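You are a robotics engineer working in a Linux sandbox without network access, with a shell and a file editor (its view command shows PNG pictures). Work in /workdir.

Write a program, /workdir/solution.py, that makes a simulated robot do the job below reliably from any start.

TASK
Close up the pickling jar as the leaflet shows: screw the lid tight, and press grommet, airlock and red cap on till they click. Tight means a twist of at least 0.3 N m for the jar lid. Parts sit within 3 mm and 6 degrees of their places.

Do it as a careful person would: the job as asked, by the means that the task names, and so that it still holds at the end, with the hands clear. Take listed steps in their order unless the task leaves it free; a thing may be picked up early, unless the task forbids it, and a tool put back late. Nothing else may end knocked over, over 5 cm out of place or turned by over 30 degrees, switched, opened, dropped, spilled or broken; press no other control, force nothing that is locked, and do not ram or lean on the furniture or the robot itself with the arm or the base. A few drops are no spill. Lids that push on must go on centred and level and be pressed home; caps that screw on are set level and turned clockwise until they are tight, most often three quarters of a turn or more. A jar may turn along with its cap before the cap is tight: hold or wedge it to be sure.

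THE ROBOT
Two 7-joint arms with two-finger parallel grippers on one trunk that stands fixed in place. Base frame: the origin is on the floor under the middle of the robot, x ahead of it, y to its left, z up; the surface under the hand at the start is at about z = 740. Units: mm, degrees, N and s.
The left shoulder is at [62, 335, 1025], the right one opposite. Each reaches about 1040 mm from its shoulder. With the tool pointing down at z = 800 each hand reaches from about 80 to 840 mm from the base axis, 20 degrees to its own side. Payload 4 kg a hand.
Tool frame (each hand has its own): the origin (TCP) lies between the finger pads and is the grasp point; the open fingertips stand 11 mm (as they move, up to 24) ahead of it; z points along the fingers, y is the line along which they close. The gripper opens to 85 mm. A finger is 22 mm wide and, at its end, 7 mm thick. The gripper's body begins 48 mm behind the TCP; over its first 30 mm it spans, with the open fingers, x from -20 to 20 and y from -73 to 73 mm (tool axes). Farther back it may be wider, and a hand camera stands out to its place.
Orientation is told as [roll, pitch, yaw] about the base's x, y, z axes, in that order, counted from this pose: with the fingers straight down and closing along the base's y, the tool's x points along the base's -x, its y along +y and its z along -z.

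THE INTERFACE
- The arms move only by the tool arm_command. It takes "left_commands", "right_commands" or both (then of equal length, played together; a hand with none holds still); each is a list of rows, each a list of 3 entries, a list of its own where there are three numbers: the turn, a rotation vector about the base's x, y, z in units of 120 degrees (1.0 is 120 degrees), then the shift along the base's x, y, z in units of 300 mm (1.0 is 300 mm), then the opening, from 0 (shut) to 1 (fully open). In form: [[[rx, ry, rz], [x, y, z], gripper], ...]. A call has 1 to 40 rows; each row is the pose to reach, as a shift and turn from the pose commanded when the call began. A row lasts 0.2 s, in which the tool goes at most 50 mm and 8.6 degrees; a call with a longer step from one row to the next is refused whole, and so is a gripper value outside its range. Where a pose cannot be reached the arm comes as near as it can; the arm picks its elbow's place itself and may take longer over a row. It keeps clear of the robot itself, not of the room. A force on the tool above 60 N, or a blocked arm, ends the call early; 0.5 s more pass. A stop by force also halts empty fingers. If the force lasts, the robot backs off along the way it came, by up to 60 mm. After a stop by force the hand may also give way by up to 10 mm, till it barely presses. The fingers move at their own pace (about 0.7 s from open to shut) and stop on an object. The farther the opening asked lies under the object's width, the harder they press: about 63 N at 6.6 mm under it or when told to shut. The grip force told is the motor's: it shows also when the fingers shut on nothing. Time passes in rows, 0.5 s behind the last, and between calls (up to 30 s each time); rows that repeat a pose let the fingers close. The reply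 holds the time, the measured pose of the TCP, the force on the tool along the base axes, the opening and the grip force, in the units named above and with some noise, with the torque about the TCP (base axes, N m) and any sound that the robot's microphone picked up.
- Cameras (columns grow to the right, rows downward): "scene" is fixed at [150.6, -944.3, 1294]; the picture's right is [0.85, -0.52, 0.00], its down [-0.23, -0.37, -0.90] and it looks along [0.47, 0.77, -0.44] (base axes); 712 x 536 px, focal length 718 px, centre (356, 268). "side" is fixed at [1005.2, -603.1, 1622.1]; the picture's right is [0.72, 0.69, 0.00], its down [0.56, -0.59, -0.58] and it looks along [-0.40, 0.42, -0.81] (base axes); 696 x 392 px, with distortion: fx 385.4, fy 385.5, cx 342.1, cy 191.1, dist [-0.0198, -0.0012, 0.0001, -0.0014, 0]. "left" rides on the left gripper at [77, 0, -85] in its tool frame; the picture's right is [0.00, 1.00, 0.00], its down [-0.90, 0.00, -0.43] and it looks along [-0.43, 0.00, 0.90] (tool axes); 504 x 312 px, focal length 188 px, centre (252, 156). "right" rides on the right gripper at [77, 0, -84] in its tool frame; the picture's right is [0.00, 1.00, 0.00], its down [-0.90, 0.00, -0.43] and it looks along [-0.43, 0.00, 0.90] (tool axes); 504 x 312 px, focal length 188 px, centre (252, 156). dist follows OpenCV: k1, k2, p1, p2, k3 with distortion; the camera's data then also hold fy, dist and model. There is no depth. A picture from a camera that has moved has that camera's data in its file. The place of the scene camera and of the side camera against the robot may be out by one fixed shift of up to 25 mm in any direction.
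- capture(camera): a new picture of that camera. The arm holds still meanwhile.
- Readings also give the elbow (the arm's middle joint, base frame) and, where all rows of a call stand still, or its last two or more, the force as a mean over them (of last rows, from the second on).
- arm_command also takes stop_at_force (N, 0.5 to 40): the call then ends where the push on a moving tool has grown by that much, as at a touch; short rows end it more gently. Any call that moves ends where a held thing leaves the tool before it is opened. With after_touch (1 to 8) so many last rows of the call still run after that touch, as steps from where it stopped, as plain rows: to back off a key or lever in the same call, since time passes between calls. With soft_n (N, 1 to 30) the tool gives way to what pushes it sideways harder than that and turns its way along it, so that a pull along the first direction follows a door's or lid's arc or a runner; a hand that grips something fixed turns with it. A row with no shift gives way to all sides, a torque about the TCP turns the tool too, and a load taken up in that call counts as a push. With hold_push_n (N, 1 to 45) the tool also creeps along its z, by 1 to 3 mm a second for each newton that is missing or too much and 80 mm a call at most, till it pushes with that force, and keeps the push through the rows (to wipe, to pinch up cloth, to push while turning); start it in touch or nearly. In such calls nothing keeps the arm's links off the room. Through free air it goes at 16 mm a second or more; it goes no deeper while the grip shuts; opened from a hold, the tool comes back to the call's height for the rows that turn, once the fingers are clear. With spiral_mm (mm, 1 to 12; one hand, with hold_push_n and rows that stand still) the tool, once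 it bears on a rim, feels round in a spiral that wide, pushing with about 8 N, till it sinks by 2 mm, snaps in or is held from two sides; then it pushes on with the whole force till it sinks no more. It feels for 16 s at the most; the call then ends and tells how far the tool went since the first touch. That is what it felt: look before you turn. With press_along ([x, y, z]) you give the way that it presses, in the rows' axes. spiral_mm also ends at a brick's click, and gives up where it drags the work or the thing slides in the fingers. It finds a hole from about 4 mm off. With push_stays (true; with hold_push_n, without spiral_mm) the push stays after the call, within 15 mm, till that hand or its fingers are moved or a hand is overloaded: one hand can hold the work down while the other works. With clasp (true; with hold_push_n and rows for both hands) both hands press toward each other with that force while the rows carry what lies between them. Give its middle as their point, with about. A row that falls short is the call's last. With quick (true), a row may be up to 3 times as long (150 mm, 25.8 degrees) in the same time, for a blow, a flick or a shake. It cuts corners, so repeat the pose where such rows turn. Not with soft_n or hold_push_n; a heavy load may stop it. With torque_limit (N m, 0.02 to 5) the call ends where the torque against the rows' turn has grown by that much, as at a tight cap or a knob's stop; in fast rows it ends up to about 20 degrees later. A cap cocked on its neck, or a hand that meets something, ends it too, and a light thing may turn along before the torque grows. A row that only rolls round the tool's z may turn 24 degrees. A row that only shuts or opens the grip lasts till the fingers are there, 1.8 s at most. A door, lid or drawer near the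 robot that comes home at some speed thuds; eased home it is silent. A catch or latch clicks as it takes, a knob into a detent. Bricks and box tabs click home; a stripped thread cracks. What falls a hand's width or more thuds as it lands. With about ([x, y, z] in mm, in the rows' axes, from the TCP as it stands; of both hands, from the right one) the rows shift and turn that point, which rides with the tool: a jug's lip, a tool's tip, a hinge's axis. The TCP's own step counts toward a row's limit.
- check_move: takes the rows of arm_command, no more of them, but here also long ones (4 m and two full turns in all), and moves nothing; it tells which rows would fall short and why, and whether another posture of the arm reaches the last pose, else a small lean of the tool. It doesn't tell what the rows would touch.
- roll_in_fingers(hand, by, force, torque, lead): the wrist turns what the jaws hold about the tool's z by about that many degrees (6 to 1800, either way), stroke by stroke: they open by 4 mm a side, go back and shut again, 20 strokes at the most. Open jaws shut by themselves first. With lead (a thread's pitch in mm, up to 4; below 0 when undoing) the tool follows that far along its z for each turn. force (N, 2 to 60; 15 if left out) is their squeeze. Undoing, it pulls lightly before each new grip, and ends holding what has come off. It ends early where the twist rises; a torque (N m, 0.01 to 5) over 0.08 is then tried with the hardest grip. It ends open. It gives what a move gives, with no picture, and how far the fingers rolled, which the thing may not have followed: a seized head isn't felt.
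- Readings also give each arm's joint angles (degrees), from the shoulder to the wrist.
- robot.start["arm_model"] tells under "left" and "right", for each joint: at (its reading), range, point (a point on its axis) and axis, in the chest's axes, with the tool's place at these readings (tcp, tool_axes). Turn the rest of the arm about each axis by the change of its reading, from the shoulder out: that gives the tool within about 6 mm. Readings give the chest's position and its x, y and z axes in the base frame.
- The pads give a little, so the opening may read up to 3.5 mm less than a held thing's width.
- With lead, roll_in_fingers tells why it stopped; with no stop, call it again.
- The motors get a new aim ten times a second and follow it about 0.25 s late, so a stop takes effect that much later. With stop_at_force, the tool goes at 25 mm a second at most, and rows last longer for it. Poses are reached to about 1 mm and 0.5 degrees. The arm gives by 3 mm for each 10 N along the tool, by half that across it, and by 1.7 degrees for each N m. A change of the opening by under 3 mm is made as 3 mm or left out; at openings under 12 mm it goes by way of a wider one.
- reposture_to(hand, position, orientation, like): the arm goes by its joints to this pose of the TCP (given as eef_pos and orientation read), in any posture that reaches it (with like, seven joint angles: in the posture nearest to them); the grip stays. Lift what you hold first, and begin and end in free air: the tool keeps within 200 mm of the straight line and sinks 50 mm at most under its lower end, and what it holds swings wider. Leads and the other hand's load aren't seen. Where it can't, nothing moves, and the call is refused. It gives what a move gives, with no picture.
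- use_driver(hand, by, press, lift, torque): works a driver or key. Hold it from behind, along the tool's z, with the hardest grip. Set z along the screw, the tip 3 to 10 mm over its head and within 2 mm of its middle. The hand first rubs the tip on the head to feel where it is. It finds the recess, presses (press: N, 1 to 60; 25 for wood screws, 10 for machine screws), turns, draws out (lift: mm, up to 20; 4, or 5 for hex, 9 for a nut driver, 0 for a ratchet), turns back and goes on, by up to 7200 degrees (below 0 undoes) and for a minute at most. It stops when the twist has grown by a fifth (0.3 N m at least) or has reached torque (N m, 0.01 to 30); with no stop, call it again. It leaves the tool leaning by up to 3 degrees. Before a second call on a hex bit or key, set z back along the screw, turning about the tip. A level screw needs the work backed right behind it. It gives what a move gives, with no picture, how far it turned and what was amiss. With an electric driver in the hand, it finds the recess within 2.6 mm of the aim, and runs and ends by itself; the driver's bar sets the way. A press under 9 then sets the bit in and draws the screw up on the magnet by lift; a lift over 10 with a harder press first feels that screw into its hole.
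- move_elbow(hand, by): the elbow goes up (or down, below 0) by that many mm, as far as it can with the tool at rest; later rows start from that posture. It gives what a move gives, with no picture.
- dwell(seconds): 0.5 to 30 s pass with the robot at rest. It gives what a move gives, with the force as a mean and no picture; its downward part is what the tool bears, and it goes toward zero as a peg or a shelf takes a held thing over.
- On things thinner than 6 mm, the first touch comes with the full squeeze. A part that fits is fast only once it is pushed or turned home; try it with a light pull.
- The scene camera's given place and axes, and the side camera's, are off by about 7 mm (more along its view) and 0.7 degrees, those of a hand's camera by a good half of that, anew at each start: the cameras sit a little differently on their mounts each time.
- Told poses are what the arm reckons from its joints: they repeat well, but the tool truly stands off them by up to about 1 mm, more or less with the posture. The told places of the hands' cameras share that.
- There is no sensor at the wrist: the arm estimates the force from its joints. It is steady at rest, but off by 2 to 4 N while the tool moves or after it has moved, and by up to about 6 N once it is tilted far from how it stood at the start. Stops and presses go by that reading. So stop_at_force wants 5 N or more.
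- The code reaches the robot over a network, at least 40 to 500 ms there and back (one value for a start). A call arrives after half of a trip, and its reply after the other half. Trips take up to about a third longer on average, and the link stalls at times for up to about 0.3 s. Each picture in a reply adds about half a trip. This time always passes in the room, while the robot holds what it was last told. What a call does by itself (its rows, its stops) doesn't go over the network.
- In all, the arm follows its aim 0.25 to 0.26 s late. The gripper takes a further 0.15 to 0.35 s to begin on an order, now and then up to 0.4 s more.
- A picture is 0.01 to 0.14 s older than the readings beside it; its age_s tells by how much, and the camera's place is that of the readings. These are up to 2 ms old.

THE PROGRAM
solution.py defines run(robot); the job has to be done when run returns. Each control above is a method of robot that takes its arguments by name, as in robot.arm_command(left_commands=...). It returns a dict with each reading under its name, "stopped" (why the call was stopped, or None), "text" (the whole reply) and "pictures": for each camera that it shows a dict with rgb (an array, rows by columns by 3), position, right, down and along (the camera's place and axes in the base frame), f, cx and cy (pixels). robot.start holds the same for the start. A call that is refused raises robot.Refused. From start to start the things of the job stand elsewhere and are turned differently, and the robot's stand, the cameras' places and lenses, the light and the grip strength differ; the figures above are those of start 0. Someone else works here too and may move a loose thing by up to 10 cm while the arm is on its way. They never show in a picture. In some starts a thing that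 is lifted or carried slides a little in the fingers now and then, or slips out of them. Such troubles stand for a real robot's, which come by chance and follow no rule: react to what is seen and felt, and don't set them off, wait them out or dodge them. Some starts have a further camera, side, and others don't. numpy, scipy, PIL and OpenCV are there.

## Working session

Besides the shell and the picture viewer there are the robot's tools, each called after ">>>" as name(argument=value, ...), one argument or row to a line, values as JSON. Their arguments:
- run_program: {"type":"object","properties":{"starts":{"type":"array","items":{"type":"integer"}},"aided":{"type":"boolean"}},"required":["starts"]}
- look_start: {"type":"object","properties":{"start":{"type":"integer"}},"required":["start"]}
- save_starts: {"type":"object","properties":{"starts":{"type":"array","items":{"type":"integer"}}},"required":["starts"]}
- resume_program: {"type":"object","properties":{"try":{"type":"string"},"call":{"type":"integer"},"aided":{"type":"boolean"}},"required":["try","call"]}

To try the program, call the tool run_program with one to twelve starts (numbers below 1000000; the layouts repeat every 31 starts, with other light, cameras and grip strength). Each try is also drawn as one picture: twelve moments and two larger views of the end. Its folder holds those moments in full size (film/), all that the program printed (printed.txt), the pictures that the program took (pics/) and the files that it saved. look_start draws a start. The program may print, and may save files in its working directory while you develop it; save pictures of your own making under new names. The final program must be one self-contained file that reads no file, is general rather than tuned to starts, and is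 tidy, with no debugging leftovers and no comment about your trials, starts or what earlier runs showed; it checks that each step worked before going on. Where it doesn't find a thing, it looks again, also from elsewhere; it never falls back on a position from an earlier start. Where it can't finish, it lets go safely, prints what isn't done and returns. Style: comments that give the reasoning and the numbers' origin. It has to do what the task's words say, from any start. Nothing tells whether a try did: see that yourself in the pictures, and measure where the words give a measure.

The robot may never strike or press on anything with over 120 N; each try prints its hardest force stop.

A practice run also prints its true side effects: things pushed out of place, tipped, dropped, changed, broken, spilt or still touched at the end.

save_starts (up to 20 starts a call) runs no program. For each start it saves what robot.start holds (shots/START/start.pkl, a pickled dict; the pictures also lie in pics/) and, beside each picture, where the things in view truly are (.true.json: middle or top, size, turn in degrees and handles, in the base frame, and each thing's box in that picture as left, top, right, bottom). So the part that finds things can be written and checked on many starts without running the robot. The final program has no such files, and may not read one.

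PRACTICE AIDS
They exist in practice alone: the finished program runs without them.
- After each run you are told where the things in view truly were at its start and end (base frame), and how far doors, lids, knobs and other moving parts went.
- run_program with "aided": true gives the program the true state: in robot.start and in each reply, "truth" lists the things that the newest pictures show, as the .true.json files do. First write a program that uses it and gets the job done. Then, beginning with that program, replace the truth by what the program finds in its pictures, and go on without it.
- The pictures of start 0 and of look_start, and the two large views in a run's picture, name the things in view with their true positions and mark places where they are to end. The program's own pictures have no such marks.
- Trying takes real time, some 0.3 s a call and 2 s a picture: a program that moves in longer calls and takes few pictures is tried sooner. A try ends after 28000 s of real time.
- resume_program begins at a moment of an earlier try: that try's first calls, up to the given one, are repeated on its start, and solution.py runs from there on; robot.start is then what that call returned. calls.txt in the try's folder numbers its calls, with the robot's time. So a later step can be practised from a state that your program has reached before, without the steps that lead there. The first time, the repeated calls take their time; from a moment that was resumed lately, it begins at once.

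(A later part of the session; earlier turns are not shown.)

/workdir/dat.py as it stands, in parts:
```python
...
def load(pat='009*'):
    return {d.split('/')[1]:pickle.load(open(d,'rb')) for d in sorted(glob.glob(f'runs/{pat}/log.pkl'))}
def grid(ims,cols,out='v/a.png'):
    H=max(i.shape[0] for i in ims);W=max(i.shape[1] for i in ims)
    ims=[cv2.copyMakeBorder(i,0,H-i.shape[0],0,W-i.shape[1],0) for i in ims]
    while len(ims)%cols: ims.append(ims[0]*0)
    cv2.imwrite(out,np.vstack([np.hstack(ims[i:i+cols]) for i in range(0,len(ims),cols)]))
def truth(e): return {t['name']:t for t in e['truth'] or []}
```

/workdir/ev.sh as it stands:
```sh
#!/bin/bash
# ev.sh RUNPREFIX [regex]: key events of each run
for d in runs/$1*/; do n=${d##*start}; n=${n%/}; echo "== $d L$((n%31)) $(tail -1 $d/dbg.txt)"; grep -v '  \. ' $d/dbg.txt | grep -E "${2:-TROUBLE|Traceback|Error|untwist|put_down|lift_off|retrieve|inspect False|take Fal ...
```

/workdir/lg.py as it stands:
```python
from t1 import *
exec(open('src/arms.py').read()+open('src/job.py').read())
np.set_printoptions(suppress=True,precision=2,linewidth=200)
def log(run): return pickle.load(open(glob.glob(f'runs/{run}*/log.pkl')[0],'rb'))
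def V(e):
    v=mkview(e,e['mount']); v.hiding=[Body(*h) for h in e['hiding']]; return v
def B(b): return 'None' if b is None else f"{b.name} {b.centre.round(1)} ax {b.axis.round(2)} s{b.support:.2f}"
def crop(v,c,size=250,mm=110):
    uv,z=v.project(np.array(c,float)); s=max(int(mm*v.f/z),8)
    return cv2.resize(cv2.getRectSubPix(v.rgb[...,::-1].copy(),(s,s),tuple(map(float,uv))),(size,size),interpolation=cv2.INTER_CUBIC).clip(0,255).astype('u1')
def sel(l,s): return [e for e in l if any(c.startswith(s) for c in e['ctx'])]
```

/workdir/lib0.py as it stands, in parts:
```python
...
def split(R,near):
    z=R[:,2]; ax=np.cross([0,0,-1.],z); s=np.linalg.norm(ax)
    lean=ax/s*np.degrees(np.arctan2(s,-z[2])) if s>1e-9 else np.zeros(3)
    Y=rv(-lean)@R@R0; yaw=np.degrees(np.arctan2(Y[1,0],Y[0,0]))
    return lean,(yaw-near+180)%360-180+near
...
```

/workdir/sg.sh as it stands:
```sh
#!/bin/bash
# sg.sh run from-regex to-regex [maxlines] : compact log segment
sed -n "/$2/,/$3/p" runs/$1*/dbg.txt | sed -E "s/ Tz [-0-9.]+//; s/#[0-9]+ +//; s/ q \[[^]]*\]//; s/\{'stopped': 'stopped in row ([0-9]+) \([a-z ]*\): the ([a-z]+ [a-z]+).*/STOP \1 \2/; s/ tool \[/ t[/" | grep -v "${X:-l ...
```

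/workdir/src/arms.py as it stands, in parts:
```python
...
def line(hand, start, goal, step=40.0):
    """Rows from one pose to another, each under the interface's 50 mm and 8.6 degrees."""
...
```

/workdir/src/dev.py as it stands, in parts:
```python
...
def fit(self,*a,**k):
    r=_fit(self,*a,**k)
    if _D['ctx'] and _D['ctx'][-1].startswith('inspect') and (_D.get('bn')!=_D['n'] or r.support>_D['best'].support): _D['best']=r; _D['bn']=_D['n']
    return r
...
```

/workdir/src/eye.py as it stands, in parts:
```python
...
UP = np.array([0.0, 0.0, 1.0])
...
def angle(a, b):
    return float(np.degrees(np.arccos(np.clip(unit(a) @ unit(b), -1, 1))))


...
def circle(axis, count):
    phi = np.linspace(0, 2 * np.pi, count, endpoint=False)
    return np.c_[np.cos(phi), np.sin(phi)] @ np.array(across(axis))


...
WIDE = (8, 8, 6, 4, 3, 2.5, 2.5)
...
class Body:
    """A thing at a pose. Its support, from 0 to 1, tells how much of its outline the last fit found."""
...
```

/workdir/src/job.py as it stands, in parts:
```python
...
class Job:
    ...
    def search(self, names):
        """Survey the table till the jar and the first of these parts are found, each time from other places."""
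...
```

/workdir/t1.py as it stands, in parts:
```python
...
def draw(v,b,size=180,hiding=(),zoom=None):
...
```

>>> run_program(
  starts=[190,192,193,194,196,198,199,200,201],
  aided=true,
)

```text
start 190: the program ran to its end; ended at 698 s after 316 calls; force stops 0; side effects: none; picture: runs/017_start190/film.png
truly, at the start (base frame, mm): glass weight middle [565.0, 187.0, 757.0], turned -145.0 degrees; jar gasket middle [567.0, -94.0, 745.0], turned 51.0 degrees; float cup middle [717.0, -246.0, 750.0], turned -10.0 degrees; jar lid middle [733.0, 242.0, 765.0], turned -129.0 degrees; grommet middle [543.0, -348.0, 748.0], turned -2.0 degrees; airlock middle [721.0, -464.0, 765.0], turned 50.0 degrees; airlock cap middle [611.0, -297.0, 752.0], turned 178.0 degrees; airlock board middle [696.0, -367.0, 757.0], turned -101.0 degrees; pickling jar middle [700.0, -100.0, 797.0], turned -90.0 degrees; lid board middle [673.0, 161.0, 744.0], turned -92.0 degrees; spout middle [576.0, -625.0, 801.0], turned -90.0 degrees
truly, at the end (base frame, mm): glass weight middle [701.0, -100.0, 843.0], turned 175.0 degrees; jar gasket middle [701.0, -100.0, 854.0], turned 58.0 degrees; float cup middle [699.0, -102.0, 914.0], turned -29.0 degrees; jar lid middle [700.0, -100.0, 860.0], turned -157.0 degrees; grommet middle [700.0, -100.0, 877.0], turned 42.0 degrees; airlock middle [700.0, -100.0, 901.0], turned 28.0 degrees; airlock cap middle [700.0, -100.0, 938.0], turned -156.0 degrees; spout middle [576.0, -625.0, 801.0], turned -90.0 degrees; airlock board middle [701.0, -360.0, 757.0], turned -99.0 degrees; carbon cartridge middle [685.0, -595.0, 785.0], turned -90.0 degrees; inlet elbow middle [589.0, -685.0, 766.0], turned -90.0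 degrees; lid board middle [673.0, 161.0, 744.0], turned -92.0 degrees; mineral cartridge middle [695.0, -665.0, 785.0], turned -90.0 degrees; fittings board middle [595.0, -710.0, 751.0], turned -90.0 degrees; pickling jar middle [700.0, -100.0, 797.0], turned -94.0 degrees; drain stopper middle [595.0, -740.0, 762.0], turned -90.0 degrees
grommet: it moved while the hand was on its way
airlock: it slipped out of the fingers
The jar is closed up.

start 192: the program ran to its end; ended at 643 s after 367 calls; force stops 0; side effects: none; picture: runs/017_start192/film.png
truly, at the start (base frame, mm): glass weight middle [631.0, 16.0, 759.0], turned 115.0 degrees; jar gasket middle [745.0, 264.0, 745.0], turned 54.0 degrees; float cup middle [771.0, -226.0, 756.0], turned -96.0 degrees; jar lid middle [563.0, -108.0, 757.0], turned -114.0 degrees; grommet middle [634.0, -326.0, 756.0], turned 29.0 degrees; airlock middle [697.0, -460.0, 757.0], turned 22.0 degrees; airlock cap middle [576.0, -358.0, 754.0], turned -119.0 degrees; airlock board middle [629.0, -331.0, 757.0], turned -79.0 degrees; lid board middle [657.0, 117.0, 744.0], turned -99.0 degrees; spout middle [576.0, -625.0, 801.0], turned -90.0 degrees; pickling jar middle [700.0, -100.0, 797.0], turned -90.0 degrees
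truly, at the end (base frame, mm): glass weight middle [699.0, -100.0, 843.0], turned 106.0 degrees; jar gasket middle [699.0, -100.0, 854.0], turned 33.0 degrees; float cup middle [699.0, -99.0, 914.0], turned -82.0 degrees; jar lid middle [700.0, -100.0, 860.0], turned -128.0 degrees; grommet middle [700.0, -100.0, 877.0], turned 64.0 degrees; airlock middle [700.0, -100.0, 901.0], turned -153.0 degrees; airlock cap middle [700.0, -100.0, 938.0], turned -95.0 degrees; airlock board middle [629.0, -331.0, 757.0], turned -79.0 degrees; spout middle [576.0, -625.0, 801.0], turned -90.0 degrees; carbon cartridge middle [685.0, -595.0, 785.0], turned -90.0 degrees; inlet elbow middle [589.0, -685.0, 766.0], turned -90.0 degrees; lid board middle [657.0, 117.0, 744.0], turned -99.0 degrees; mineral cartridge middle [695.0, -665.0, 785.0], turned -90.0 degrees; fittings board middle [595.0, -710.0, 751.0], turned -90.0 degrees; pickling jar middle [700.0, -100.0, 797.0], turned -94.0 degrees; drain stopper middle [595.0, -740.0, 762.0], turned -90.0 degrees
The jar is closed up.

start 193: the program ran to its end; ended at 634 s after 345 calls; force stops 0; side effects: none; picture: runs/017_start193/film.png
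truly, at the start (base frame, mm): glass weight middle [552.0, 148.0, 759.0], turned -46.0 degrees; jar gasket middle [627.0, 271.0, 751.0], turned -120.0 degrees; float cup middle [767.0, -197.0, 756.0], turned -173.0 degrees; jar lid middle [719.0, 18.0, 761.0], turned 28.0 degrees; grommet middle [746.0, -479.0, 748.0], turned -1.0 degrees; airlock middle [558.0, -358.0, 757.0], turned -40.0 degrees; airlock cap middle [543.0, -206.0, 746.0], turned 170.0 degrees; airlock board middle [670.0, -330.0, 757.0], turned -90.0 degrees; spout middle [576.0, -625.0, 801.0], turned -90.0 degrees; carbon cartridge middle [685.0, -595.0, 785.0], turned -90.0 degrees; lid board middle [629.0, 151.0, 744.0], turned -91.0 degrees; pickling jar middle [700.0, -100.0, 797.0], turned -90.0 degrees; inlet elbow middle [589.0, -685.0, 766.0], turned -90.0 degrees; mineral cartridge middle [695.0, -665.0, 785.0], turned -90.0 degrees; fittings board middle [595.0, -710.0, 751.0], turned -90.0 degrees
truly, at the end (base frame, mm): glass weight middle [700.0, -100.0, 843.0], turned -67.0 degrees; jar gasket middle [700.0, -99.0, 854.0], turned 175.0 degrees; float cup middle [700.0, -101.0, 914.0], turned 155.0 degrees; jar lid middle [700.0, -100.0, 860.0], turned 13.0 degrees; grommet middle [700.0, -100.0, 877.0], turned -28.0 degrees; airlock middle [700.0, -100.0, 901.0], turned 115.0 degrees; airlock cap middle [700.0, -100.0, 938.0], turned -177.0 degrees; spout middle [576.0, -625.0, 801.0], turned -90.0 degrees; airlock board middle [670.0, -330.0, 757.0], turned -90.0 degrees; carbon cartridge middle [685.0, -595.0, 785.0], turned -90.0 degrees; lid board middle [629.0, 151.0, 744.0], turned -91.0 degrees; inlet elbow middle [589.0, -685.0, 766.0], turned -90.0 degrees;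 mineral cartridge middle [695.0, -665.0, 785.0], turned -90.0 degrees; fittings board middle [595.0, -710.0, 751.0], turned -90.0 degrees; pickling jar middle [700.0, -100.0, 797.0], turned -94.0 degrees; drain stopper middle [595.0, -740.0, 762.0], turned -90.0 degrees
The jar is closed up.

start 194: the program ran to its end; ended at 583 s after 314 calls; force stops 0; side effects: none; picture: runs/017_start194/film.png
truly, at the start (base frame, mm): glass weight middle [640.0, 130.0, 759.0], turned -137.0 degrees; jar gasket middle [722.0, -11.0, 752.0], turned 166.0 degrees; float cup middle [690.0, -212.0, 756.0], turned -76.0 degrees; jar lid middle [531.0, -25.0, 757.0], turned 59.0 degrees; grommet middle [661.0, -322.0, 756.0], turned 0.0 degrees; airlock middle [586.0, -223.0, 757.0], turned 155.0 degrees; airlock cap middle [576.0, -440.0, 754.0], turned -157.0 degrees; spout middle [576.0, -625.0, 801.0], turned -90.0 degrees; pickling jar middle [700.0, -100.0, 797.0], turned -90.0 degrees; lid board middle [715.0, 107.0, 744.0], turned -91.0 degrees; airlock board middle [659.0, -373.0, 757.0], turned -103.0 degrees; carbon cartridge middle [685.0, -595.0, 785.0], turned -90.0 degrees; inlet elbow middle [589.0, -685.0, 766.0], turned -90.0 degrees
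truly, at the end (base frame, mm): glass weight middle [700.0, -99.0, 843.0], turned -157.0 degrees; jar gasket middle [700.0, -100.0, 854.0], turned -152.0 degrees; float cup middle [699.0, -101.0, 914.0], turned -64.0 degrees; jar lid middle [700.0, -100.0, 860.0], turned 46.0 degrees; grommet middle [700.0, -100.0, 877.0], turned 28.0 degrees; airlock middle [700.0, -100.0, 901.0], turned -151.0 degrees; airlock cap middle [700.0, -100.0, 938.0], turned -113.0 degrees; airlock board middle [659.0, -373.0, 757.0], turned -103.0 degrees; spout middle [576.0, -625.0, 801.0], turned -90.0 degrees; carbon cartridge middle [685.0, -595.0, 785.0], turned -90.0 degrees; inlet elbow middle [589.0, -685.0, 766.0], turned -90.0 degrees; mineral cartridge middle [695.0, -665.0, 785.0], turned -90.0 degrees; fittings board middle [595.0, -710.0, 751.0], turned -90.0 degrees; pickling jar middle [700.0, -100.0, 797.0], turned -93.0 degrees; drain stopper middle [595.0, -740.0, 762.0], turned -90.0 degrees
The jar is closed up.

start 196: the program ran to its end; ended at 626 s after 308 calls; force stops 0; side effects: none; picture: runs/017_start196/film.png
truly, at the start (base frame, mm): glass weight middle [708.0, 248.0, 758.0], turned 22.0 degrees; jar gasket middle [596.0, 234.0, 753.0], turned -84.0 degrees; float cup middle [542.0, -314.0, 764.0], turned -82.0 degrees; jar lid middle [562.0, -45.0, 757.0], turned -18.0 degrees; grommet middle [689.0, -329.0, 756.0], turned -14.0 degrees; airlock middle [580.0, -129.0, 757.0], turned -62.0 degrees; airlock cap middle [604.0, -437.0, 752.0], turned 103.0 degrees; airlock board middle [620.0, -333.0, 757.0], turned -87.0 degrees; spout middle [576.0, -625.0, 801.0], turned -90.0 degrees; carbon cartridge middle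 [685.0, -595.0, 785.0], turned -90.0 degrees; lid board middle [648.0, 140.0, 744.0], turned -98.0 degrees; pickling jar middle [700.0, -100.0, 797.0], turned -90.0 degrees; inlet elbow middle [589.0, -685.0, 766.0], turned -90.0 degrees; mineral cartridge middle [695.0, -665.0, 785.0], turned -90.0 degrees; fittings board middle [595.0, -710.0, 751.0], turned -90.0 degrees
truly, at the end (base frame, mm): glass weight middle [699.0, -100.0, 843.0], turned -44.0 degrees; jar gasket middle [700.0, -101.0, 854.0], turned -96.0 degrees; float cup middle [700.0, -100.0, 914.0], turned -49.0 degrees; jar lid middle [700.0, -100.0, 860.0], turned -25.0 degrees; grommet middle [700.0, -100.0, 877.0], turned 14.0 degrees; airlock middle [700.0, -100.0, 901.0], turned 146.0 degrees; airlock cap middle [700.0, -100.0, 938.0], turned 155.0 degrees; airlock board middle [620.0, -333.0, 757.0], turned -87.0 degrees; spout middle [576.0, -625.0, 801.0], turned -90.0 degrees; carbon cartridge middle [685.0, -595.0, 785.0], turned -90.0 degrees; inlet elbow middle [589.0, -685.0, 766.0], turned -90.0 degrees; lid board middle [648.0, 140.0, 744.0], turned -98.0 degrees; mineral cartridge middle [695.0, -665.0, 785.0], turned -90.0 degrees; fittings board middle [595.0, -710.0, 751.0], turned -90.0 degrees; pickling jar middle [700.0, -100.0, 797.0], turned -94.0 degrees; drain stopper middle [595.0, -740.0, 762.0], turned -90.0 degrees
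The jar is closed up.

start 198: the program ran to its end; ended at 509 s after 267 calls; force stops 0; side effects: none; picture: runs/017_start198/film.png
truly, at the start (base frame, mm): glass weight middle [555.0, 140.0, 755.0], turned 32.0 degrees; jar gasket middle [580.0, -91.0, 745.0], turned 89.0 degrees; float cup middle [549.0, -252.0, 756.0], turned 51.0 degrees; jar lid middle [758.0, 46.0, 765.0], turned 105.0 degrees; grommet middle [552.0, -442.0, 748.0], turned -29.0 degrees; airlock middle [639.0, -293.0, 759.0], turned 166.0 degrees; airlock cap middle [716.0, -318.0, 752.0], turned -169.0 degrees; airlock board middle [714.0, -424.0, 757.0], turned -93.0 degrees; pickling jar middle [700.0, -150.0, 797.0], turned -90.0 degrees; spout middle [576.0, -675.0, 801.0], turned -90.0 degrees; lid board middle [679.0, 128.0, 744.0], turned -80.0 degrees; carbon cartridge middle [685.0, -645.0, 785.0], turned -90.0 degrees; mineral cartridge middle [695.0, -715.0, 785.0], turned -90.0 degrees; inlet elbow middle [589.0, -735.0, 766.0], turned -90.0 degrees; valve leaflet middle [921.0, -370.0, 873.0], turned 90.0 degrees
truly, at the end (base frame, mm): glass weight middle [701.0, -151.0, 843.0], turned 7.0 degrees; jar gasket middle [700.0, -151.0, 854.0], turned 86.0 degrees; float cup middle [700.0, -152.0, 914.0], turned 61.0 degrees; jar lid middle [700.0, -150.0, 860.0], turned 91.0 degrees; grommet middle [700.0, -150.0, 877.0], turned 15.0 degrees; airlock middle [700.0, -150.0, 901.0], turned -141.0 degrees; airlock cap middle [700.0, -150.0, 938.0], turned -167.0 degrees; airlock board middle [714.0, -424.0, 757.0], turned -93.0 degrees; spout middle [576.0, -675.0, 801.0], turned -90.0 degrees; pickling jar middle [700.0, -150.0, 797.0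], turned -94.0 degrees; carbon cartridge middle [685.0, -645.0, 785.0], turned -90.0 degrees; lid board middle [679.0, 128.0, 744.0], turned -80.0 degrees; inlet elbow middle [589.0, -735.0, 766.0], turned -90.0 degrees
The jar is closed up.

start 199: the program ran to its end; ended at 534 s after 288 calls; force stops 0; side effects: none; picture: runs/017_start199/film.png
truly, at the start (base frame, mm): glass weight middle [607.0, 153.0, 759.0], turned 143.0 degrees; jar gasket middle [795.0, 51.0, 752.0], turned 135.0 degrees; float cup middle [776.0, -198.0, 756.0], turned -108.0 degrees; jar lid middle [582.0, -72.0, 757.0], turned -36.0 degrees; grommet middle [689.0, -392.0, 756.0], turned -35.0 degrees; airlock middle [581.0, -434.0, 757.0], turned -74.0 degrees; airlock cap middle [541.0, -258.0, 746.0], turned -81.0 degrees; airlock board middle [697.0, -362.0, 757.0], turned -91.0 degrees; pickling jar middle [700.0, -100.0, 797.0], turned -90.0 degrees
truly, at the end (base frame, mm): glass weight middle [700.0, -102.0, 843.0], turned 124.0 degrees; jar gasket middle [700.0, -100.0, 854.0], turned 148.0 degrees; float cup middle [701.0, -100.0, 914.0], turned -95.0 degrees; jar lid middle [700.0, -100.0, 860.0], turned -49.0 degrees; grommet middle [700.0, -100.0, 877.0], turned -7.0 degrees; airlock middle [700.0, -100.0, 901.0], turned -167.0 degrees; airlock cap middle [700.0, -100.0, 938.0], turned -68.0 degrees; spout middle [576.0, -625.0, 801.0], turned -90.0 degrees; airlock board middle [697.0, -362.0, 757.0], turned -91.0 degrees; carbon cartridge middle [685.0, -595.0, 785.0], turned -90.0 degrees; inlet elbow middle [589.0, -685.0, 766.0], turned -90.0 degrees; mineral cartridge middle [695.0, -665.0, 785.0], turned -90.0 degrees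; fittings board middle [595.0, -710.0, 751.0], turned -90.0 degrees; pickling jar middle [700.0, -100.0, 797.0], turned -94.0 degrees; lid board middle [714.0, 144.0, 744.0], turned -70.0 degrees; drain stopper middle [595.0, -740.0, 762.0], turned -90.0 degrees
gasket: it sits askew
The jar is closed up.

start 200: the program ran to its end; ended at 568 s after 275 calls; force stops 0; side effects: none; picture: runs/017_start200/film.png
truly, at the start (base frame, mm): glass weight middle [639.0, -63.0, 759.0], turned -36.0 degrees; jar gasket middle [677.0, 136.0, 753.0], turned 42.0 degrees; float cup middle [569.0, -238.0, 756.0], turned 94.0 degrees; jar lid middle [524.0, 105.0, 761.0], turned -27.0 degrees; grommet middle [746.0, -307.0, 748.0], turned -169.0 degrees; airlock middle [567.0, -535.0, 757.0], turned -155.0 degrees; airlock cap middle [715.0, -574.0, 750.0], turned -32.0 degrees; lid board middle [657.0, 40.0, 744.0], turned -84.0 degrees; pickling jar middle [700.0, -200.0, 797.0], turned -90.0 degrees; airlock board middle [696.0, -456.0, 757.0], turned -90.0 degrees
truly, at the end (base frame, mm): glass weight middle [700.0, -200.0, 843.0], turned -41.0 degrees; jar gasket middle [700.0, -201.0, 854.0], turned 37.0 degrees; float cup middle [698.0, -201.0, 914.0], turned 104.0 degrees; jar lid middle [700.0, -200.0, 860.0], turned -56.0 degrees; grommet middle [700.0, -200.0, 877.0], turned 136.0 degrees; airlock middle [700.0, -200.0, 901.0], turned -93.0 degrees; airlock cap middle [700.0, -200.0, 938.0], turned 24.0 degrees; airlock board middle [696.0, -456.0, 757.0], turned -90.0 degrees; pickling jar middle [700.0, -200.0, 797.0], turned -94.0 degrees; spout middle [576.0, -725.0, 801.0], turned -90.0 degrees; carbon cartridge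 middle [685.0, -695.0, 785.0], turned -90.0 degrees
The jar is closed up.

start 201: the program ran to its end; ended at 1154 s after 642 calls; force stops 0; side effects: none; picture: runs/017_start201/film.png
truly, at the start (base frame, mm): glass weight middle [632.0, 4.0, 756.0], turned -117.0 degrees; jar gasket middle [626.0, 239.0, 753.0], turned 41.0 degrees; float cup middle [636.0, -260.0, 764.0], turned -111.0 degrees; jar lid middle [587.0, -99.0, 757.0], turned 167.0 degrees; grommet middle [759.0, 28.0, 756.0], turned 143.0 degrees; airlock middle [731.0, -440.0, 765.0], turned 179.0 degrees; airlock cap middle [733.0, -231.0, 751.0], turned 135.0 degrees; lid board middle [670.0, 130.0, 744.0], turned -90.0 degrees; pickling jar middle [700.0, -100.0, 797.0], turned -90.0 degrees; airlock board middle [716.0, -343.0, 757.0], turned -91.0 degrees; pickling jar leaflet middle [889.0, 116.0, 873.0], turned -90.0 degrees; spout middle [576.0, -625.0, 801.0], turned -90.0 degrees
truly, at the end (base frame, mm): glass weight middle [700.0, -99.0, 843.0], turned -100.0 degrees; jar gasket middle [700.0, -100.0, 854.0], turned 20.0 degrees; float cup middle [698.0, -101.0, 914.0], turned -79.0 degrees; jar lid middle [700.0, -100.0, 860.0], turned -59.0 degrees; grommet middle [700.0, -100.0, 877.0], turned 109.0 degrees; airlock middle [700.0, -100.0, 901.0], turned -152.0 degrees; airlock cap middle [700.0, -100.0, 938.0], turned 112.0 degrees; spout middle [576.0, -625.0, 801.0], turned -90.0 degrees; airlock board middle [718.0, -340.0, 757.0], turned -90.0 degrees; carbon cartridge middle [685.0, -595.0, 785.0], turned -90.0 degrees; inlet elbow middle [589.0, -685.0, 766.0], turned -90.0 degrees; lid board middle [670.0, 130.0, 744.0], turned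 -90.0 degrees; mineral cartridge middle [695.0, -665.0, 785.0], turned -90.0 degrees; fittings board middle [595.0, -710.0, 751.0], turned -90.0 degrees; pickling jar middle [700.0, -100.0, 797.0], turned -94.0 degrees; drain stopper middle [595.0, -740.0, 762.0], turned -90.0 degrees
gasket: it sits askew
gasket: no grip on it can be reached
lid: it bound before it was down
lid: it bound before it was down
lid: it bound before it was down
The jar is closed up.
```

```bash
cd /workdir; ./ev.sh 017 'TROUBLE|Traceback|Error|put_down|lift_off|retrieve|inspect False|take False|pop|thud|crack|tight|set_in gasket|inspect True gasket' 150
```

```text
== runs/017_start190/ L4 697s #316 cpu 27
139s #59 set_in gasket gap 0.5 F [-0.2,-0.3,4.1]
142s #63 inspect True gasket [699.6,-100.9,852.7] tilt 0.5 sup 0.62 ERR [-0.4,-0.9,-1.3] ttilt 0 off [-0.4,0.0,-0.0]
288s #126 tight True idle 0.03
312s #138 TROUBLE in take it moved while the hand was on its way 
422s #190 TROUBLE in refit it slipped out of the fingers 
427s #192 -- retrieve
441s #197 inspect False lid [699.2,-100.9,858.8] tilt 0.0 sup 0.71 ERR [-0.8,-0.9,-1.2] ttilt 0 off [-0.0,-0.0,-40.5]
== runs/017_start192/ L6 643s #367 cpu 22
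131s #61 set_in gasket gap -0.6 F [0.6,-0.4,2.0]
134s #65 inspect True gasket [698.7,-100.2,853.3] tilt 0.9 sup 0.60 ERR [-0.3,-0.2,-0.7] ttilt 0 off [-0.2,-0.1,-1.4]
265s #138 tight False idle 0.14
310s #170 tight False idle 0.11
352s #201 tight False idle 0.13
377s #219 tight True idle 0.10
== runs/017_start193/ L7 634s #345 cpu 26
129s #62 set_in gasket gap -1.3 F [1.0,-1.4,0.7]
132s #66 inspect True gasket [698.2,-101.4,853.2] tilt 1.2 sup 0.56 ERR [-0.8,-0.4,-0.8] ttilt 0 off [-0.6,-1.1,-0.9]
277s #146 tight False idle 0.14
318s #178 tight False idle 0.14
338s #191 tight True idle 0.12
== runs/017_start194/ L8 583s #314 cpu 22
132s #60 set_in gasket gap 0.8 F [-0.2,-0.4,1.5]
135s #64 inspect True gasket [698.8,-100.0,853.4] tilt 0.9 sup 0.56 ERR [-1.2,0.0,-0.6] ttilt 0 off [0.2,-0.0,0.0]
273s #137 tight False idle 0.06
299s #155 tight True idle 0.06
== runs/017_start196/ L10 626s #308 cpu 28
142s #61 set_in gasket gap 0.9 F [-1.5,-0.9,3.3]
145s #65 inspect True gasket [699.6,-100.5,854.0] tilt 1.0 sup 0.61 ERR [-0.4,-0.5,-0.0] ttilt 0 off [-0.2,0.5,-0.1]
286s #137 tight False idle -0.04
311s #154 tight True idle -0.03
== runs/017_start198/ L12 509s #267 cpu 21
126s #59 set_in gasket gap 0.4 F [-2.5,-0.2,3.1]
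129s #63 inspect True gasket [699.9,-150.1,853.1] tilt 0.7 sup 0.60 ERR [-1.1,-0.1,-0.9] ttilt 0 off [0.1,0.2,-0.7]
237s #118 tight True idle 0.15
== runs/017_start199/ L13 534s #288 cpu 21
128s #60 set_in gasket gap -1.0 F [-1.7,0.3,1.6]
130s #64 inspect False gasket [698.7,-98.8,859.9] tilt 18.0 sup 0.38 ERR [-1.3,1.2,5.9] ttilt 0 off [-2.0,0.2,5.8]
130s #64 -- lift_off
159s #85 set_in gasket gap 0.5 F [-0.2,1.0,3.7]
162s #89 inspect True gasket [699.3,-101.3,852.2] tilt 0.7 sup 0.67 ERR [-0.7,-0.3,-1.8] ttilt 0 off [-0.2,0.2,0.1]
262s #140 tight True idle 0.01
== runs/017_start200/ L14 567s #275 cpu 21
139s #61 set_in gasket gap 0.2 F [-0.4,-3.6,0.1]
143s #65 inspect True gasket [700.0,-200.6,853.5] tilt 0.4 sup 0.58 ERR [-1.0,0.4,-0.5] ttilt 0 off [0.2,-0.0,-0.0]
269s #126 tight True idle 0.00
== runs/017_start201/ L15 1154s #642 cpu 26
125s #63 set_in gasket gap -2.1 F [-1.0,0.0,2.5]
128s #67 inspect False gasket [697.6,-101.9,859.8] tilt 19.9 sup 0.39 ERR [-1.4,-0.9,5.8] ttilt 0 off [-2.4,-1.4,4.4]
128s #67 -- lift_off
128s #73 TROUBLE in choose no grip on it can be reached 
128s #73 -- retrieve
149s #79 inspect True gasket [698.8,-101.5,854.2] tilt 3.9 sup 0.60 ERR [-0.2,-0.5,0.2] ttilt 0 off [-1.2,-1.0,-1.2]
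268s #151 tight False idle 0.06
286s #164 tight True idle 0.06
288s #168 inspect False lid [701.3,-101.7,858.3] tilt 2.0 sup 0.55 ERR [1.3,-1.7,-1.7] ttilt 0 off [1.3,-1.2,-11.2]
460s #253 tight False idle -0.04
495s #280 tight True idle -0.04
498s #284 inspect False lid [701.6,-101.9,858.1] tilt 1.9 sup 0.53 ERR [1.6,-1.9,-1.9] ttilt 0 off [1.6,-1.4,-11.3]
648s #361 tight False idle -0.12
707s #400 tight False idle -0.03
728s #415 tight True idle -0.00
730s #419 inspect False lid [701.6,-101.9,858.2] tilt 2.0 sup 0.53 ERR [1.6,-1.9,-1.8] ttilt 0 off [1.6,-1.3,-11.2]
900s #493 tight True idle 0.02
```

```bash
cd /workdir; ./sg.sh 017_start190 '===== airlock' 'retrieve' 30; for s in 192 193; do echo $s; sed -n '/-- turn_lid/,/===== grommet/p' runs/017_start$s/dbg.txt | awk '/  \. /{for(i=1;i<=NF;i++) if($i=="Tz"){printf "%s(%s) ", $(i+1), $5}} /tight/{print $0}' | sed 's/(3)//g' | fold -w 200; echo; grep 'take True' runs/017_start$s/dbg.txt | head -3; done
```

```text
382s ===== airlock
388s . l 22 [450.3,385.0,980.4] [-0.1,24.9,-179.9] F [1.5,-0.5,-1.5] w 85.0 0.1 
392s . r 12 [683.8,-324.4,847.4] [-0.3,9.9,168.7] F [-0.5,1.1,1.4] w 85.0 0.1 
396s . r 12 [635.2,-580.0,906.7] [0.0,9.9,169.1] F [-0.3,-0.2,0.3] w 85.0 0.0 
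396s located right 2 airlock [720.6,-463.7,764.3] tilt 89.9 sup 0.57 ERR [-0.4,0.3,-0.7] ttilt 90 
396s grasp right cost 8.1 slant 70 lean 25 twist 151 open 47.5 w 33.5
404s . r 26 [683.8,-456.8,825.8] [16.1,-19.2,-42.6] F [-0.2,0.4,1.5] w 47.2 0.1 
406s . r 2 [689.2,-456.1,817.5] [16.1,-19.2,-42.6] F [-0.5,0.0,1.3] w 47.2 0.0 
408s . r 8 [705.4,-457.7,782.6] [15.6,-19.6,-42.3] F [-2.9,0.3,5.5] w 47.6 0.9 
410s . r 1 [705.8,-457.0,783.1] [15.7,-19.6,-42.7] F [-1.5,-0.3,5.1] w 32.9 33.1 
410s take True w 32.9 f 33.1 [-8.5,-0.0,22.7]
414s . r 26 [675.5,-300.8,868.2] [42.6,16.2,-86.9] F [-0.7,-0.2,2.6] w 0.0 26.5 STOP 13 held thing
417s . r 14 [643.5,-130.6,964.8] [-0.2,69.7,-152.3] F [-1.5,0.6,4.7] w 0.0 26.2 
422s . l 22 [645.4,-7.5,893.8] [1.8,84.8,121.7] F [-0.1,-1.8,-1.8] w 85.0 0.1 
422s TROUBLE in refit it slipped out of the fingers 
425s . r 1 [643.4,-130.7,964.8] [-0.1,69.7,-152.2] F [-2.1,0.2,3.8] w 45.1 0.0 
427s . r 5 [608.1,-149.4,1001.1] [0.0,69.7,-152.1] F [0.1,0.7,4.1] w 45.1 0.0 
427s -- retrieve
192
0.24(23) 0.21(8) 0.16(1) 0.23(15) 0.21(12) 0.18(1) 0.0(8) 0.13(7) 0.04(1) 0.0(1) 0.11(15) 0.03(12) 0.13(1) -0.19(8) 0.09(7) 0.18(1) 0.17(1) 0.14(15) -0.21(12) 0.05 0.17 0.13 0.17 0.27 0.28 0.2 0.26 0.
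18 0.29 0.26 0.2 0.35 0.39 0.23 0.31 0.29 0.25 0.23 0.19 0.17 0.12 0.15 0.41 0.48 0.17 265s #138 tight False idle 0.14
0.17(1) 0.08(10) 0.14(5) 0.0(1) -0.03(1) -0.15(15) -0.02 0.04 -0.03 0.25 0.35 0.31 0.49 0.72 0.43 0.52 0.57 0.44 0.38 0.54 0.41 0.37 0.24 0.52 0.38 0.38 0.49 0.5 0.47 0.34 0.5 0.09 310s #170 tight Fal
se idle 0.11
0.09(1) 0.13(15) 0.2(1) 0.24(1) 0.04(15) 0.05 0.08 0.22 0.17 0.1 0.13 0.17 0.57 0.33 0.27 0.33 0.48 0.55 0.41 0.38 0.47 0.33 0.54 0.37 0.58 0.5 0.37 0.56 0.54 0.61 0.13 352s #201 tight False idle 0.13
0.13(1) 0.01(15) -0.03(1) 0.04(1) 0.31(15) 0.27 0.13 0.04 0.12 0.14 0.19 0.4 0.59 0.52 0.62 0.8 0.71 0.35 377s #219 tight True idle 0.10
-0.05(1) -0.06 
66s #26 take True w 16.1 f 43.6 [-1.8,-0.0,25.3]
113s #51 take True w 9.4 f 43.6 [-4.7,-23.5,25.5]
161s #77 take True w 36.0 f 43.7 [-3.2,0.0,28.4]
193
0.31(19) 0.14(22) 0.06(24) 0.1(4) -0.49(22) 0.26(8) 0.25(1) 0.15(15) 0.15(12) 0.15(1) 0.19(8) 0.09(7) 0.11(1) 0.08(1) 0.16(15) 0.21(12) 0.13(1) 0.08(8) 0.13(7) 0.06(1) 0.09(1) 0.16(15) 0.0(12) 0.25 0.
21 0.09 0.23 0.19 0.2 0.2 0.27 0.25 0.23 0.26 0.31 0.39 0.36 0.4 0.34 0.32 0.3 0.19 0.16 0.17 0.16 0.38 0.52 0.5 0.18 277s #146 tight False idle 0.14
0.16(1) 0.19(10) 0.1(5) 0.13(1) 0.15(1) 0.05(15) 0.18 0.19 0.17 0.16 0.17 0.17 0.13 0.2 0.16 0.15 0.66 0.29 0.67 0.37 0.64 0.41 0.31 0.37 0.33 0.3 0.33 0.5 0.45 0.48 0.24 0.45 318s #178 tight False id
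le 0.14
0.08(1) 0.06(15) 0.02(1) 0.04(1) 0.12(15) 0.18 0.14 0.26 0.31 0.38 0.77 0.8 0.14 338s #191 tight True idle 0.12
0.11(1) 0.09 
67s #28 take True w 16.0 f 37.1 [-2.8,0.0,25.7]
112s #52 take True w 9.7 f 37.0 [-4.3,-24.5,25.2]
154s #77 take True w 37.9 f 36.2 [-4.8,0.0,29.2]
```

```bash
cd /workdir; cat > q1.py <<'E'
from lg import *
ims=[]
for run in ('017_start199','017_start201','017_start193'):
    l=log(run); es=[e for e in l if any(c.startswith('inspect gasket') for c in e['ctx'])][:2]
    vs=[V(e) for e in es]; c=np.array(truth(es[0])['jar gasket']['centre'],float)
    for rise in (0,5,10,15):
        b=Body('gasket',c+rise*UP).fit(vs,WIDE,loose=(4,6)); print(run,rise,(b.centre-c).round(1),round(angle(b.axis,UP),1),round(b.support,2))
    b=Body('gasket',c).fit(vs,(3,2.5),loose=(4,6)); print(' narrow',(b.centre-c).round(1),round(angle(b.axis,UP),1),round(b.support,2))
    b=Body('gasket',c).fit(vs,WIDE,loose=(4,6))
    ims+=[draw(v,b,300) for v in vs]+[crop(v,c,300,90) for v in vs]
grid(ims,4)
E
python q1.py
```

```text
017_start199 0 [ 0.4  1.5 -2.5] 0.4 0.0
017_start199 5 [ 0.4  1.6 -2.7] 0.1 0.0
017_start199 10 [-1.2  1.2  5.7] 17.6 0.38
017_start199 15 [-1.5  1.2  7.6] 19.4 0.36
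 narrow [ 0.5  1.6 -2.5] 0.4 0.0
017_start201 0 [-0.1  0.2 -1.6] 0.6 0.0
017_start201 5 [-0.1  0.3 -1.5] 0.8 0.0
017_start201 10 [-1.5 -0.9  6.7] 19.6 0.35
017_start201 15 [-1.5 -1.1  7.1] 20.5 0.35
 narrow [-0.1  0.3 -1.6] 0.6 0.0
017_start193 0 [-0.8 -0.4 -0.8] 1.2 0.56
017_start193 5 [-0.8 -0.4 -0.8] 1.2 0.56
017_start193 10 [-1.6 -1.7  6.3] 22.8 0.35
017_start193 15 [-1.6 -1.1  7.4] 19.8 0.36
 narrow [-0.8 -0.4 -0.8] 1.2 0.56
```

```bash
cd /workdir; cat > tq.py <<'E'
import re,sys,glob,numpy as np
import matplotlib; matplotlib.use('Agg'); import matplotlib.pyplot as plt
runs=sorted(sum((glob.glob(f'runs/{p}*') for p in sys.argv[1:]),[]))
fig,ax=plt.subplots((len(runs)+2)//3,3,figsize=(15,2.3*((len(runs)+2)//3))); 
for a,d in zip(ax.ravel(),runs):
    on=0; T=[]; 
    for l in open(d+'/dbg.txt'):
        if '-- turn_lid' in l: on=1
        if '===== grommet' in l or (on and 'tight True' in l): break
        m=re.search(r'\. ([lr]) (\d+) \[.*?\] \[(.*?)\] F .*? Tz (\S+) w (\S+) (\S+)',l)
        if on and m: T.append((int(m[2]),float(m[3].split(',')[2]),float(m[4]),float(m[5]),float(m[6]),'stopped' in l))
    T=np.array(T); held=T[:,4]>10; cum=0; X=[]
    for i in range(len(T)):
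        if i and held[i] and held[i-1]: cum+=(T[i-1,1]-T[i,1]+90)%360-90
        X.append(cum)
    X=np.array(X); s=(T[:,0]==3)
    a.plot(X[held],T[held,2],'-',c='0.7'); a.plot(X[s],T[s,2],'.'); a.plot(X[T[:,5]>0],T[T[:,5]>0,2],'rx'); a.axhline(np.median(T[~held,2]),c='g')
    a.set_xlim(X[s].min()-8,X.max()+8); a.set_title(f'{d[5:]} grip {T[held,4].mean():.0f} w {T[held,3].mean():.1f}',fontsize=9); a.grid()
plt.tight_layout(); plt.savefig('v/a.png',dpi=70)
E
python tq.py 016 017 2>&1 | tail -3
```

```text
    import matplotlib; matplotlib.use('Agg'); import matplotlib.pyplot as plt
    ^^^^^^^^^^^^^^^^^
ModuleNotFoundError: No module named 'matplotlib'
```

```bash
cd /workdir; cat > tq.py <<'E'
import re,sys,glob,numpy as np,cv2
runs=sorted(sum((glob.glob(f'runs/{p}*') for p in sys.argv[1:]),[])); ims=[]
for d in runs:
    on=0; T=[]; 
    for l in open(d+'/dbg.txt'):
        if '-- turn_lid' in l: on=1
        if '===== grommet' in l or (on and 'tight True' in l): break
        m=re.search(r'\. ([lr]) (\d+) \[.*?\] \[(.*?)\] F .*? Tz (\S+) w (\S+) (\S+)',l)
        if on and m: T.append((int(m[2]),float(m[3].split(',')[2]),float(m[4]),float(m[5]),float(m[6]),'stopped' in l))
    if not T: continue
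    T=np.array(T); held=T[:,4]>10; cum=0; X=[]
    for i in range(len(T)):
        if i and held[i] and held[i-1]: cum+=(T[i-1,1]-T[i,1]+90)%360-90
        X.append(cum)
    X=np.array(X); s=(T[:,0]==3); x0=X[s].min()-10; W=max(X.max()+5-x0,60)
    im=np.full((170,400,3),255,'u1'); P=lambda x,t:(int((x-x0)/W*400),int(140-t*120))
    for t in (0,.3,.6,.9): cv2.line(im,P(x0,t),P(x0+W,t),(220,220,220))
    for x in np.arange(np.ceil(x0/20)*20,x0+W,20): cv2.putText(im,f'{x:.0f}',(P(x,0)[0]-10,165),0,.3,(0,0,0))
    i0=np.median(T[~held,2]); cv2.line(im,P(x0,i0),P(x0+W,i0),(0,180,0))
    for i in np.where(held)[0]:
        if held[i-1]: cv2.line(im,P(X[i-1],T[i-1,2]),P(X[i],T[i,2]),(170,170,170))
        cv2.circle(im,P(X[i],T[i,2]),2+int(T[i,5]),(0,0,255) if T[i,5] else (200,0,0) if s[i] else (0,150,255),-1)
    cv2.putText(im,f'{d[5:]} grip {T[held,4].mean():.0f} w {T[held,3].mean():.1f}',(4,12),0,.42,(0,0,0)); ims.append(im)
ims+=[ims[0]*0+255]*(-len(ims)%3)
cv2.imwrite('v/a.png',np.vstack([np.hstack(ims[i:i+3]) for i in range(0,len(ims),3)]))
E
python tq.py 016 017
```

```text
(no output)
```

View /workdir/v/a.png

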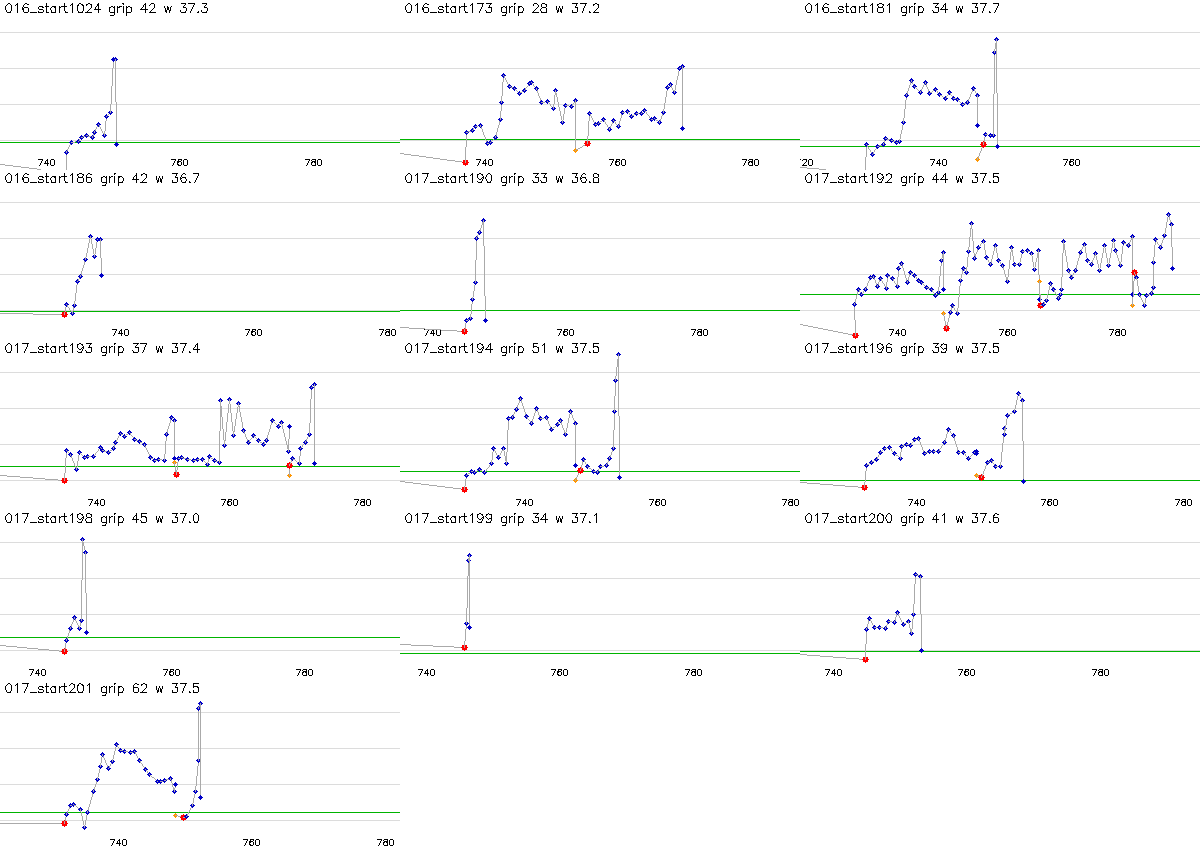

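```bash
cd /workdir; cat > q2.py <<'E'
from lg import *
for d in sorted(glob.glob('runs/01[4567]*')):
    l=pickle.load(open(d+'/log.pkl','rb')); seq=[]
    for e in l:
        if any(c.startswith('inspect lid') for c in e['ctx']):
            t=truth(e)
            if 'jar lid' in t and 'pickling jar' in t:
                k=[k for k in t['jar lid'] if 'turn' in k][0]
                r=(t['jar lid'][k],t['pickling jar'][k],t['jar lid']['centre'][2])
                if not seq or seq[-1]!=r: seq.append(r)
    if len(seq)>1:
        a=[s for s in seq if s[2]>865]; b=[s for s in seq if s[2]<862]
        if a and b: print(d[5:],'lid on jar turned',720+((a[0][0]-a[0][1])-(b[0][0]-b[0][1])+180)%360-180,a[0],b[0])
print(t['jar lid'])
E
python q2.py
```

```text
Traceback (most recent call last):
  File "/workdir/q2.py", line 8, in <module>
    k=[k for k in t['jar lid'] if 'turn' in k][0]
      ~~~~~~~~~~~~~~~~~~~~~~~~~~~~~~~~~~~~~~~~^^^
IndexError: list index out of range
```

```bash
cd /workdir; python - <<'E'
from lg import *
l=log('017_start192'); e=[e for e in l if any(c.startswith('inspect lid') for c in e['ctx'])][0]; print(truth(e)['jar lid'])
E
sed -i "s/if 'turn' in k\]\[0\]/if k in('turn','yaw','turned','turn_deg')][0]/" q2.py; python q2.py
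```

```text
{'name': 'jar lid', 'centre': [700.0, -100.0, 868.0], 'size': [67.0, 67.0, 34.0], 'yaw': -116.0, 'tilt': 0, 'foot_top_z': [851.0, 885.0]}
014_start164 lid on jar turned 726.0 (162.0, -89.0, 868.0) (151.0, -94.0, 860.0)
014_start166 lid on jar turned 728.0 (-69.0, -90.0, 868.0) (-81.0, -94.0, 860.0)
014_start175 lid on jar turned 727.0 (-107.0, -91.0, 868.0) (-117.0, -94.0, 860.0)
014_start176 lid on jar turned 727.0 (108.0, -91.0, 868.0) (98.0, -94.0, 860.0)
014_start178 lid on jar turned 728.0 (-16.0, -90.0, 868.0) (-27.0, -93.0, 860.0)
014_start181 lid on jar turned 726.0 (-16.0, -90.0, 868.0) (-26.0, -94.0, 860.0)
014_start185 lid on jar turned 728.0 (-168.0, -90.0, 868.0) (180.0, -94.0, 860.0)
015_start1024 lid on jar turned 728.0 (123.0, -90.0, 868.0) (111.0, -94.0, 860.0)
015_start1028 lid on jar turned 727.0 (148.0, -90.0, 868.0) (137.0, -94.0, 860.0)
015_start164 lid on jar turned 727.0 (164.0, -90.0, 868.0) (153.0, -94.0, 860.0)
015_start176 lid on jar turned 726.0 (105.0, -90.0, 868.0) (96.0, -93.0, 860.0)
015_start178 lid on jar turned 728.0 (-83.0, -90.0, 868.0) (-95.0, -94.0, 860.0)
015_start185 lid on jar turned 727.0 (-169.0, -91.0, 868.0) (-179.0, -94.0, 860.0)
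016_start1024 lid on jar turned 728.0 (109.0, -90.0, 868.0) (97.0, -94.0, 860.0)
016_start173 lid on jar turned 727.0 (-138.0, -90.0, 868.0) (-149.0, -94.0, 860.0)
016_start181 lid on jar turned 727.0 (-15.0, -90.0, 868.0) (-26.0, -94.0, 860.0)
016_start186 lid on jar turned 725.0 (106.0, -90.0, 868.0) (97.0, -94.0, 860.0)
017_start190 lid on jar turned 729.0 (-145.0, -90.0, 868.0) (-158.0, -94.0, 860.0)
017_start192 lid on jar turned 728.0 (-116.0, -90.0, 868.0) (-128.0, -94.0, 860.0)
017_start193 lid on jar turned 727.0 (24.0, -90.0, 868.0) (13.0, -94.0, 860.0)
017_start194 lid on jar turned 727.0 (57.0, -90.0, 868.0) (46.0, -94.0, 860.0)
017_start196 lid on jar turned 727.0 (-14.0, -90.0, 868.0) (-25.0, -94.0, 860.0)
017_start198 lid on jar turned 728.0 (103.0, -90.0, 868.0) (91.0, -94.0, 860.0)
017_start199 lid on jar turned 727.0 (-38.0, -89.0, 868.0) (-50.0, -94.0, 860.0)
017_start200 lid on jar turned 727.0 (-45.0, -90.0, 868.0) (-56.0, -94.0, 860.0)
017_start201 lid on jar turned 728.0 (166.0, -90.0, 868.0) (154.0, -94.0, 860.0)
{'name': 'jar lid', 'centre': [700.0, -100.0, 860.0], 'size': [67.0, 67.0, 34.0], 'yaw': -59.0, 'tilt': 0, 'foot_top_z': [843.0, 877.0]}
```

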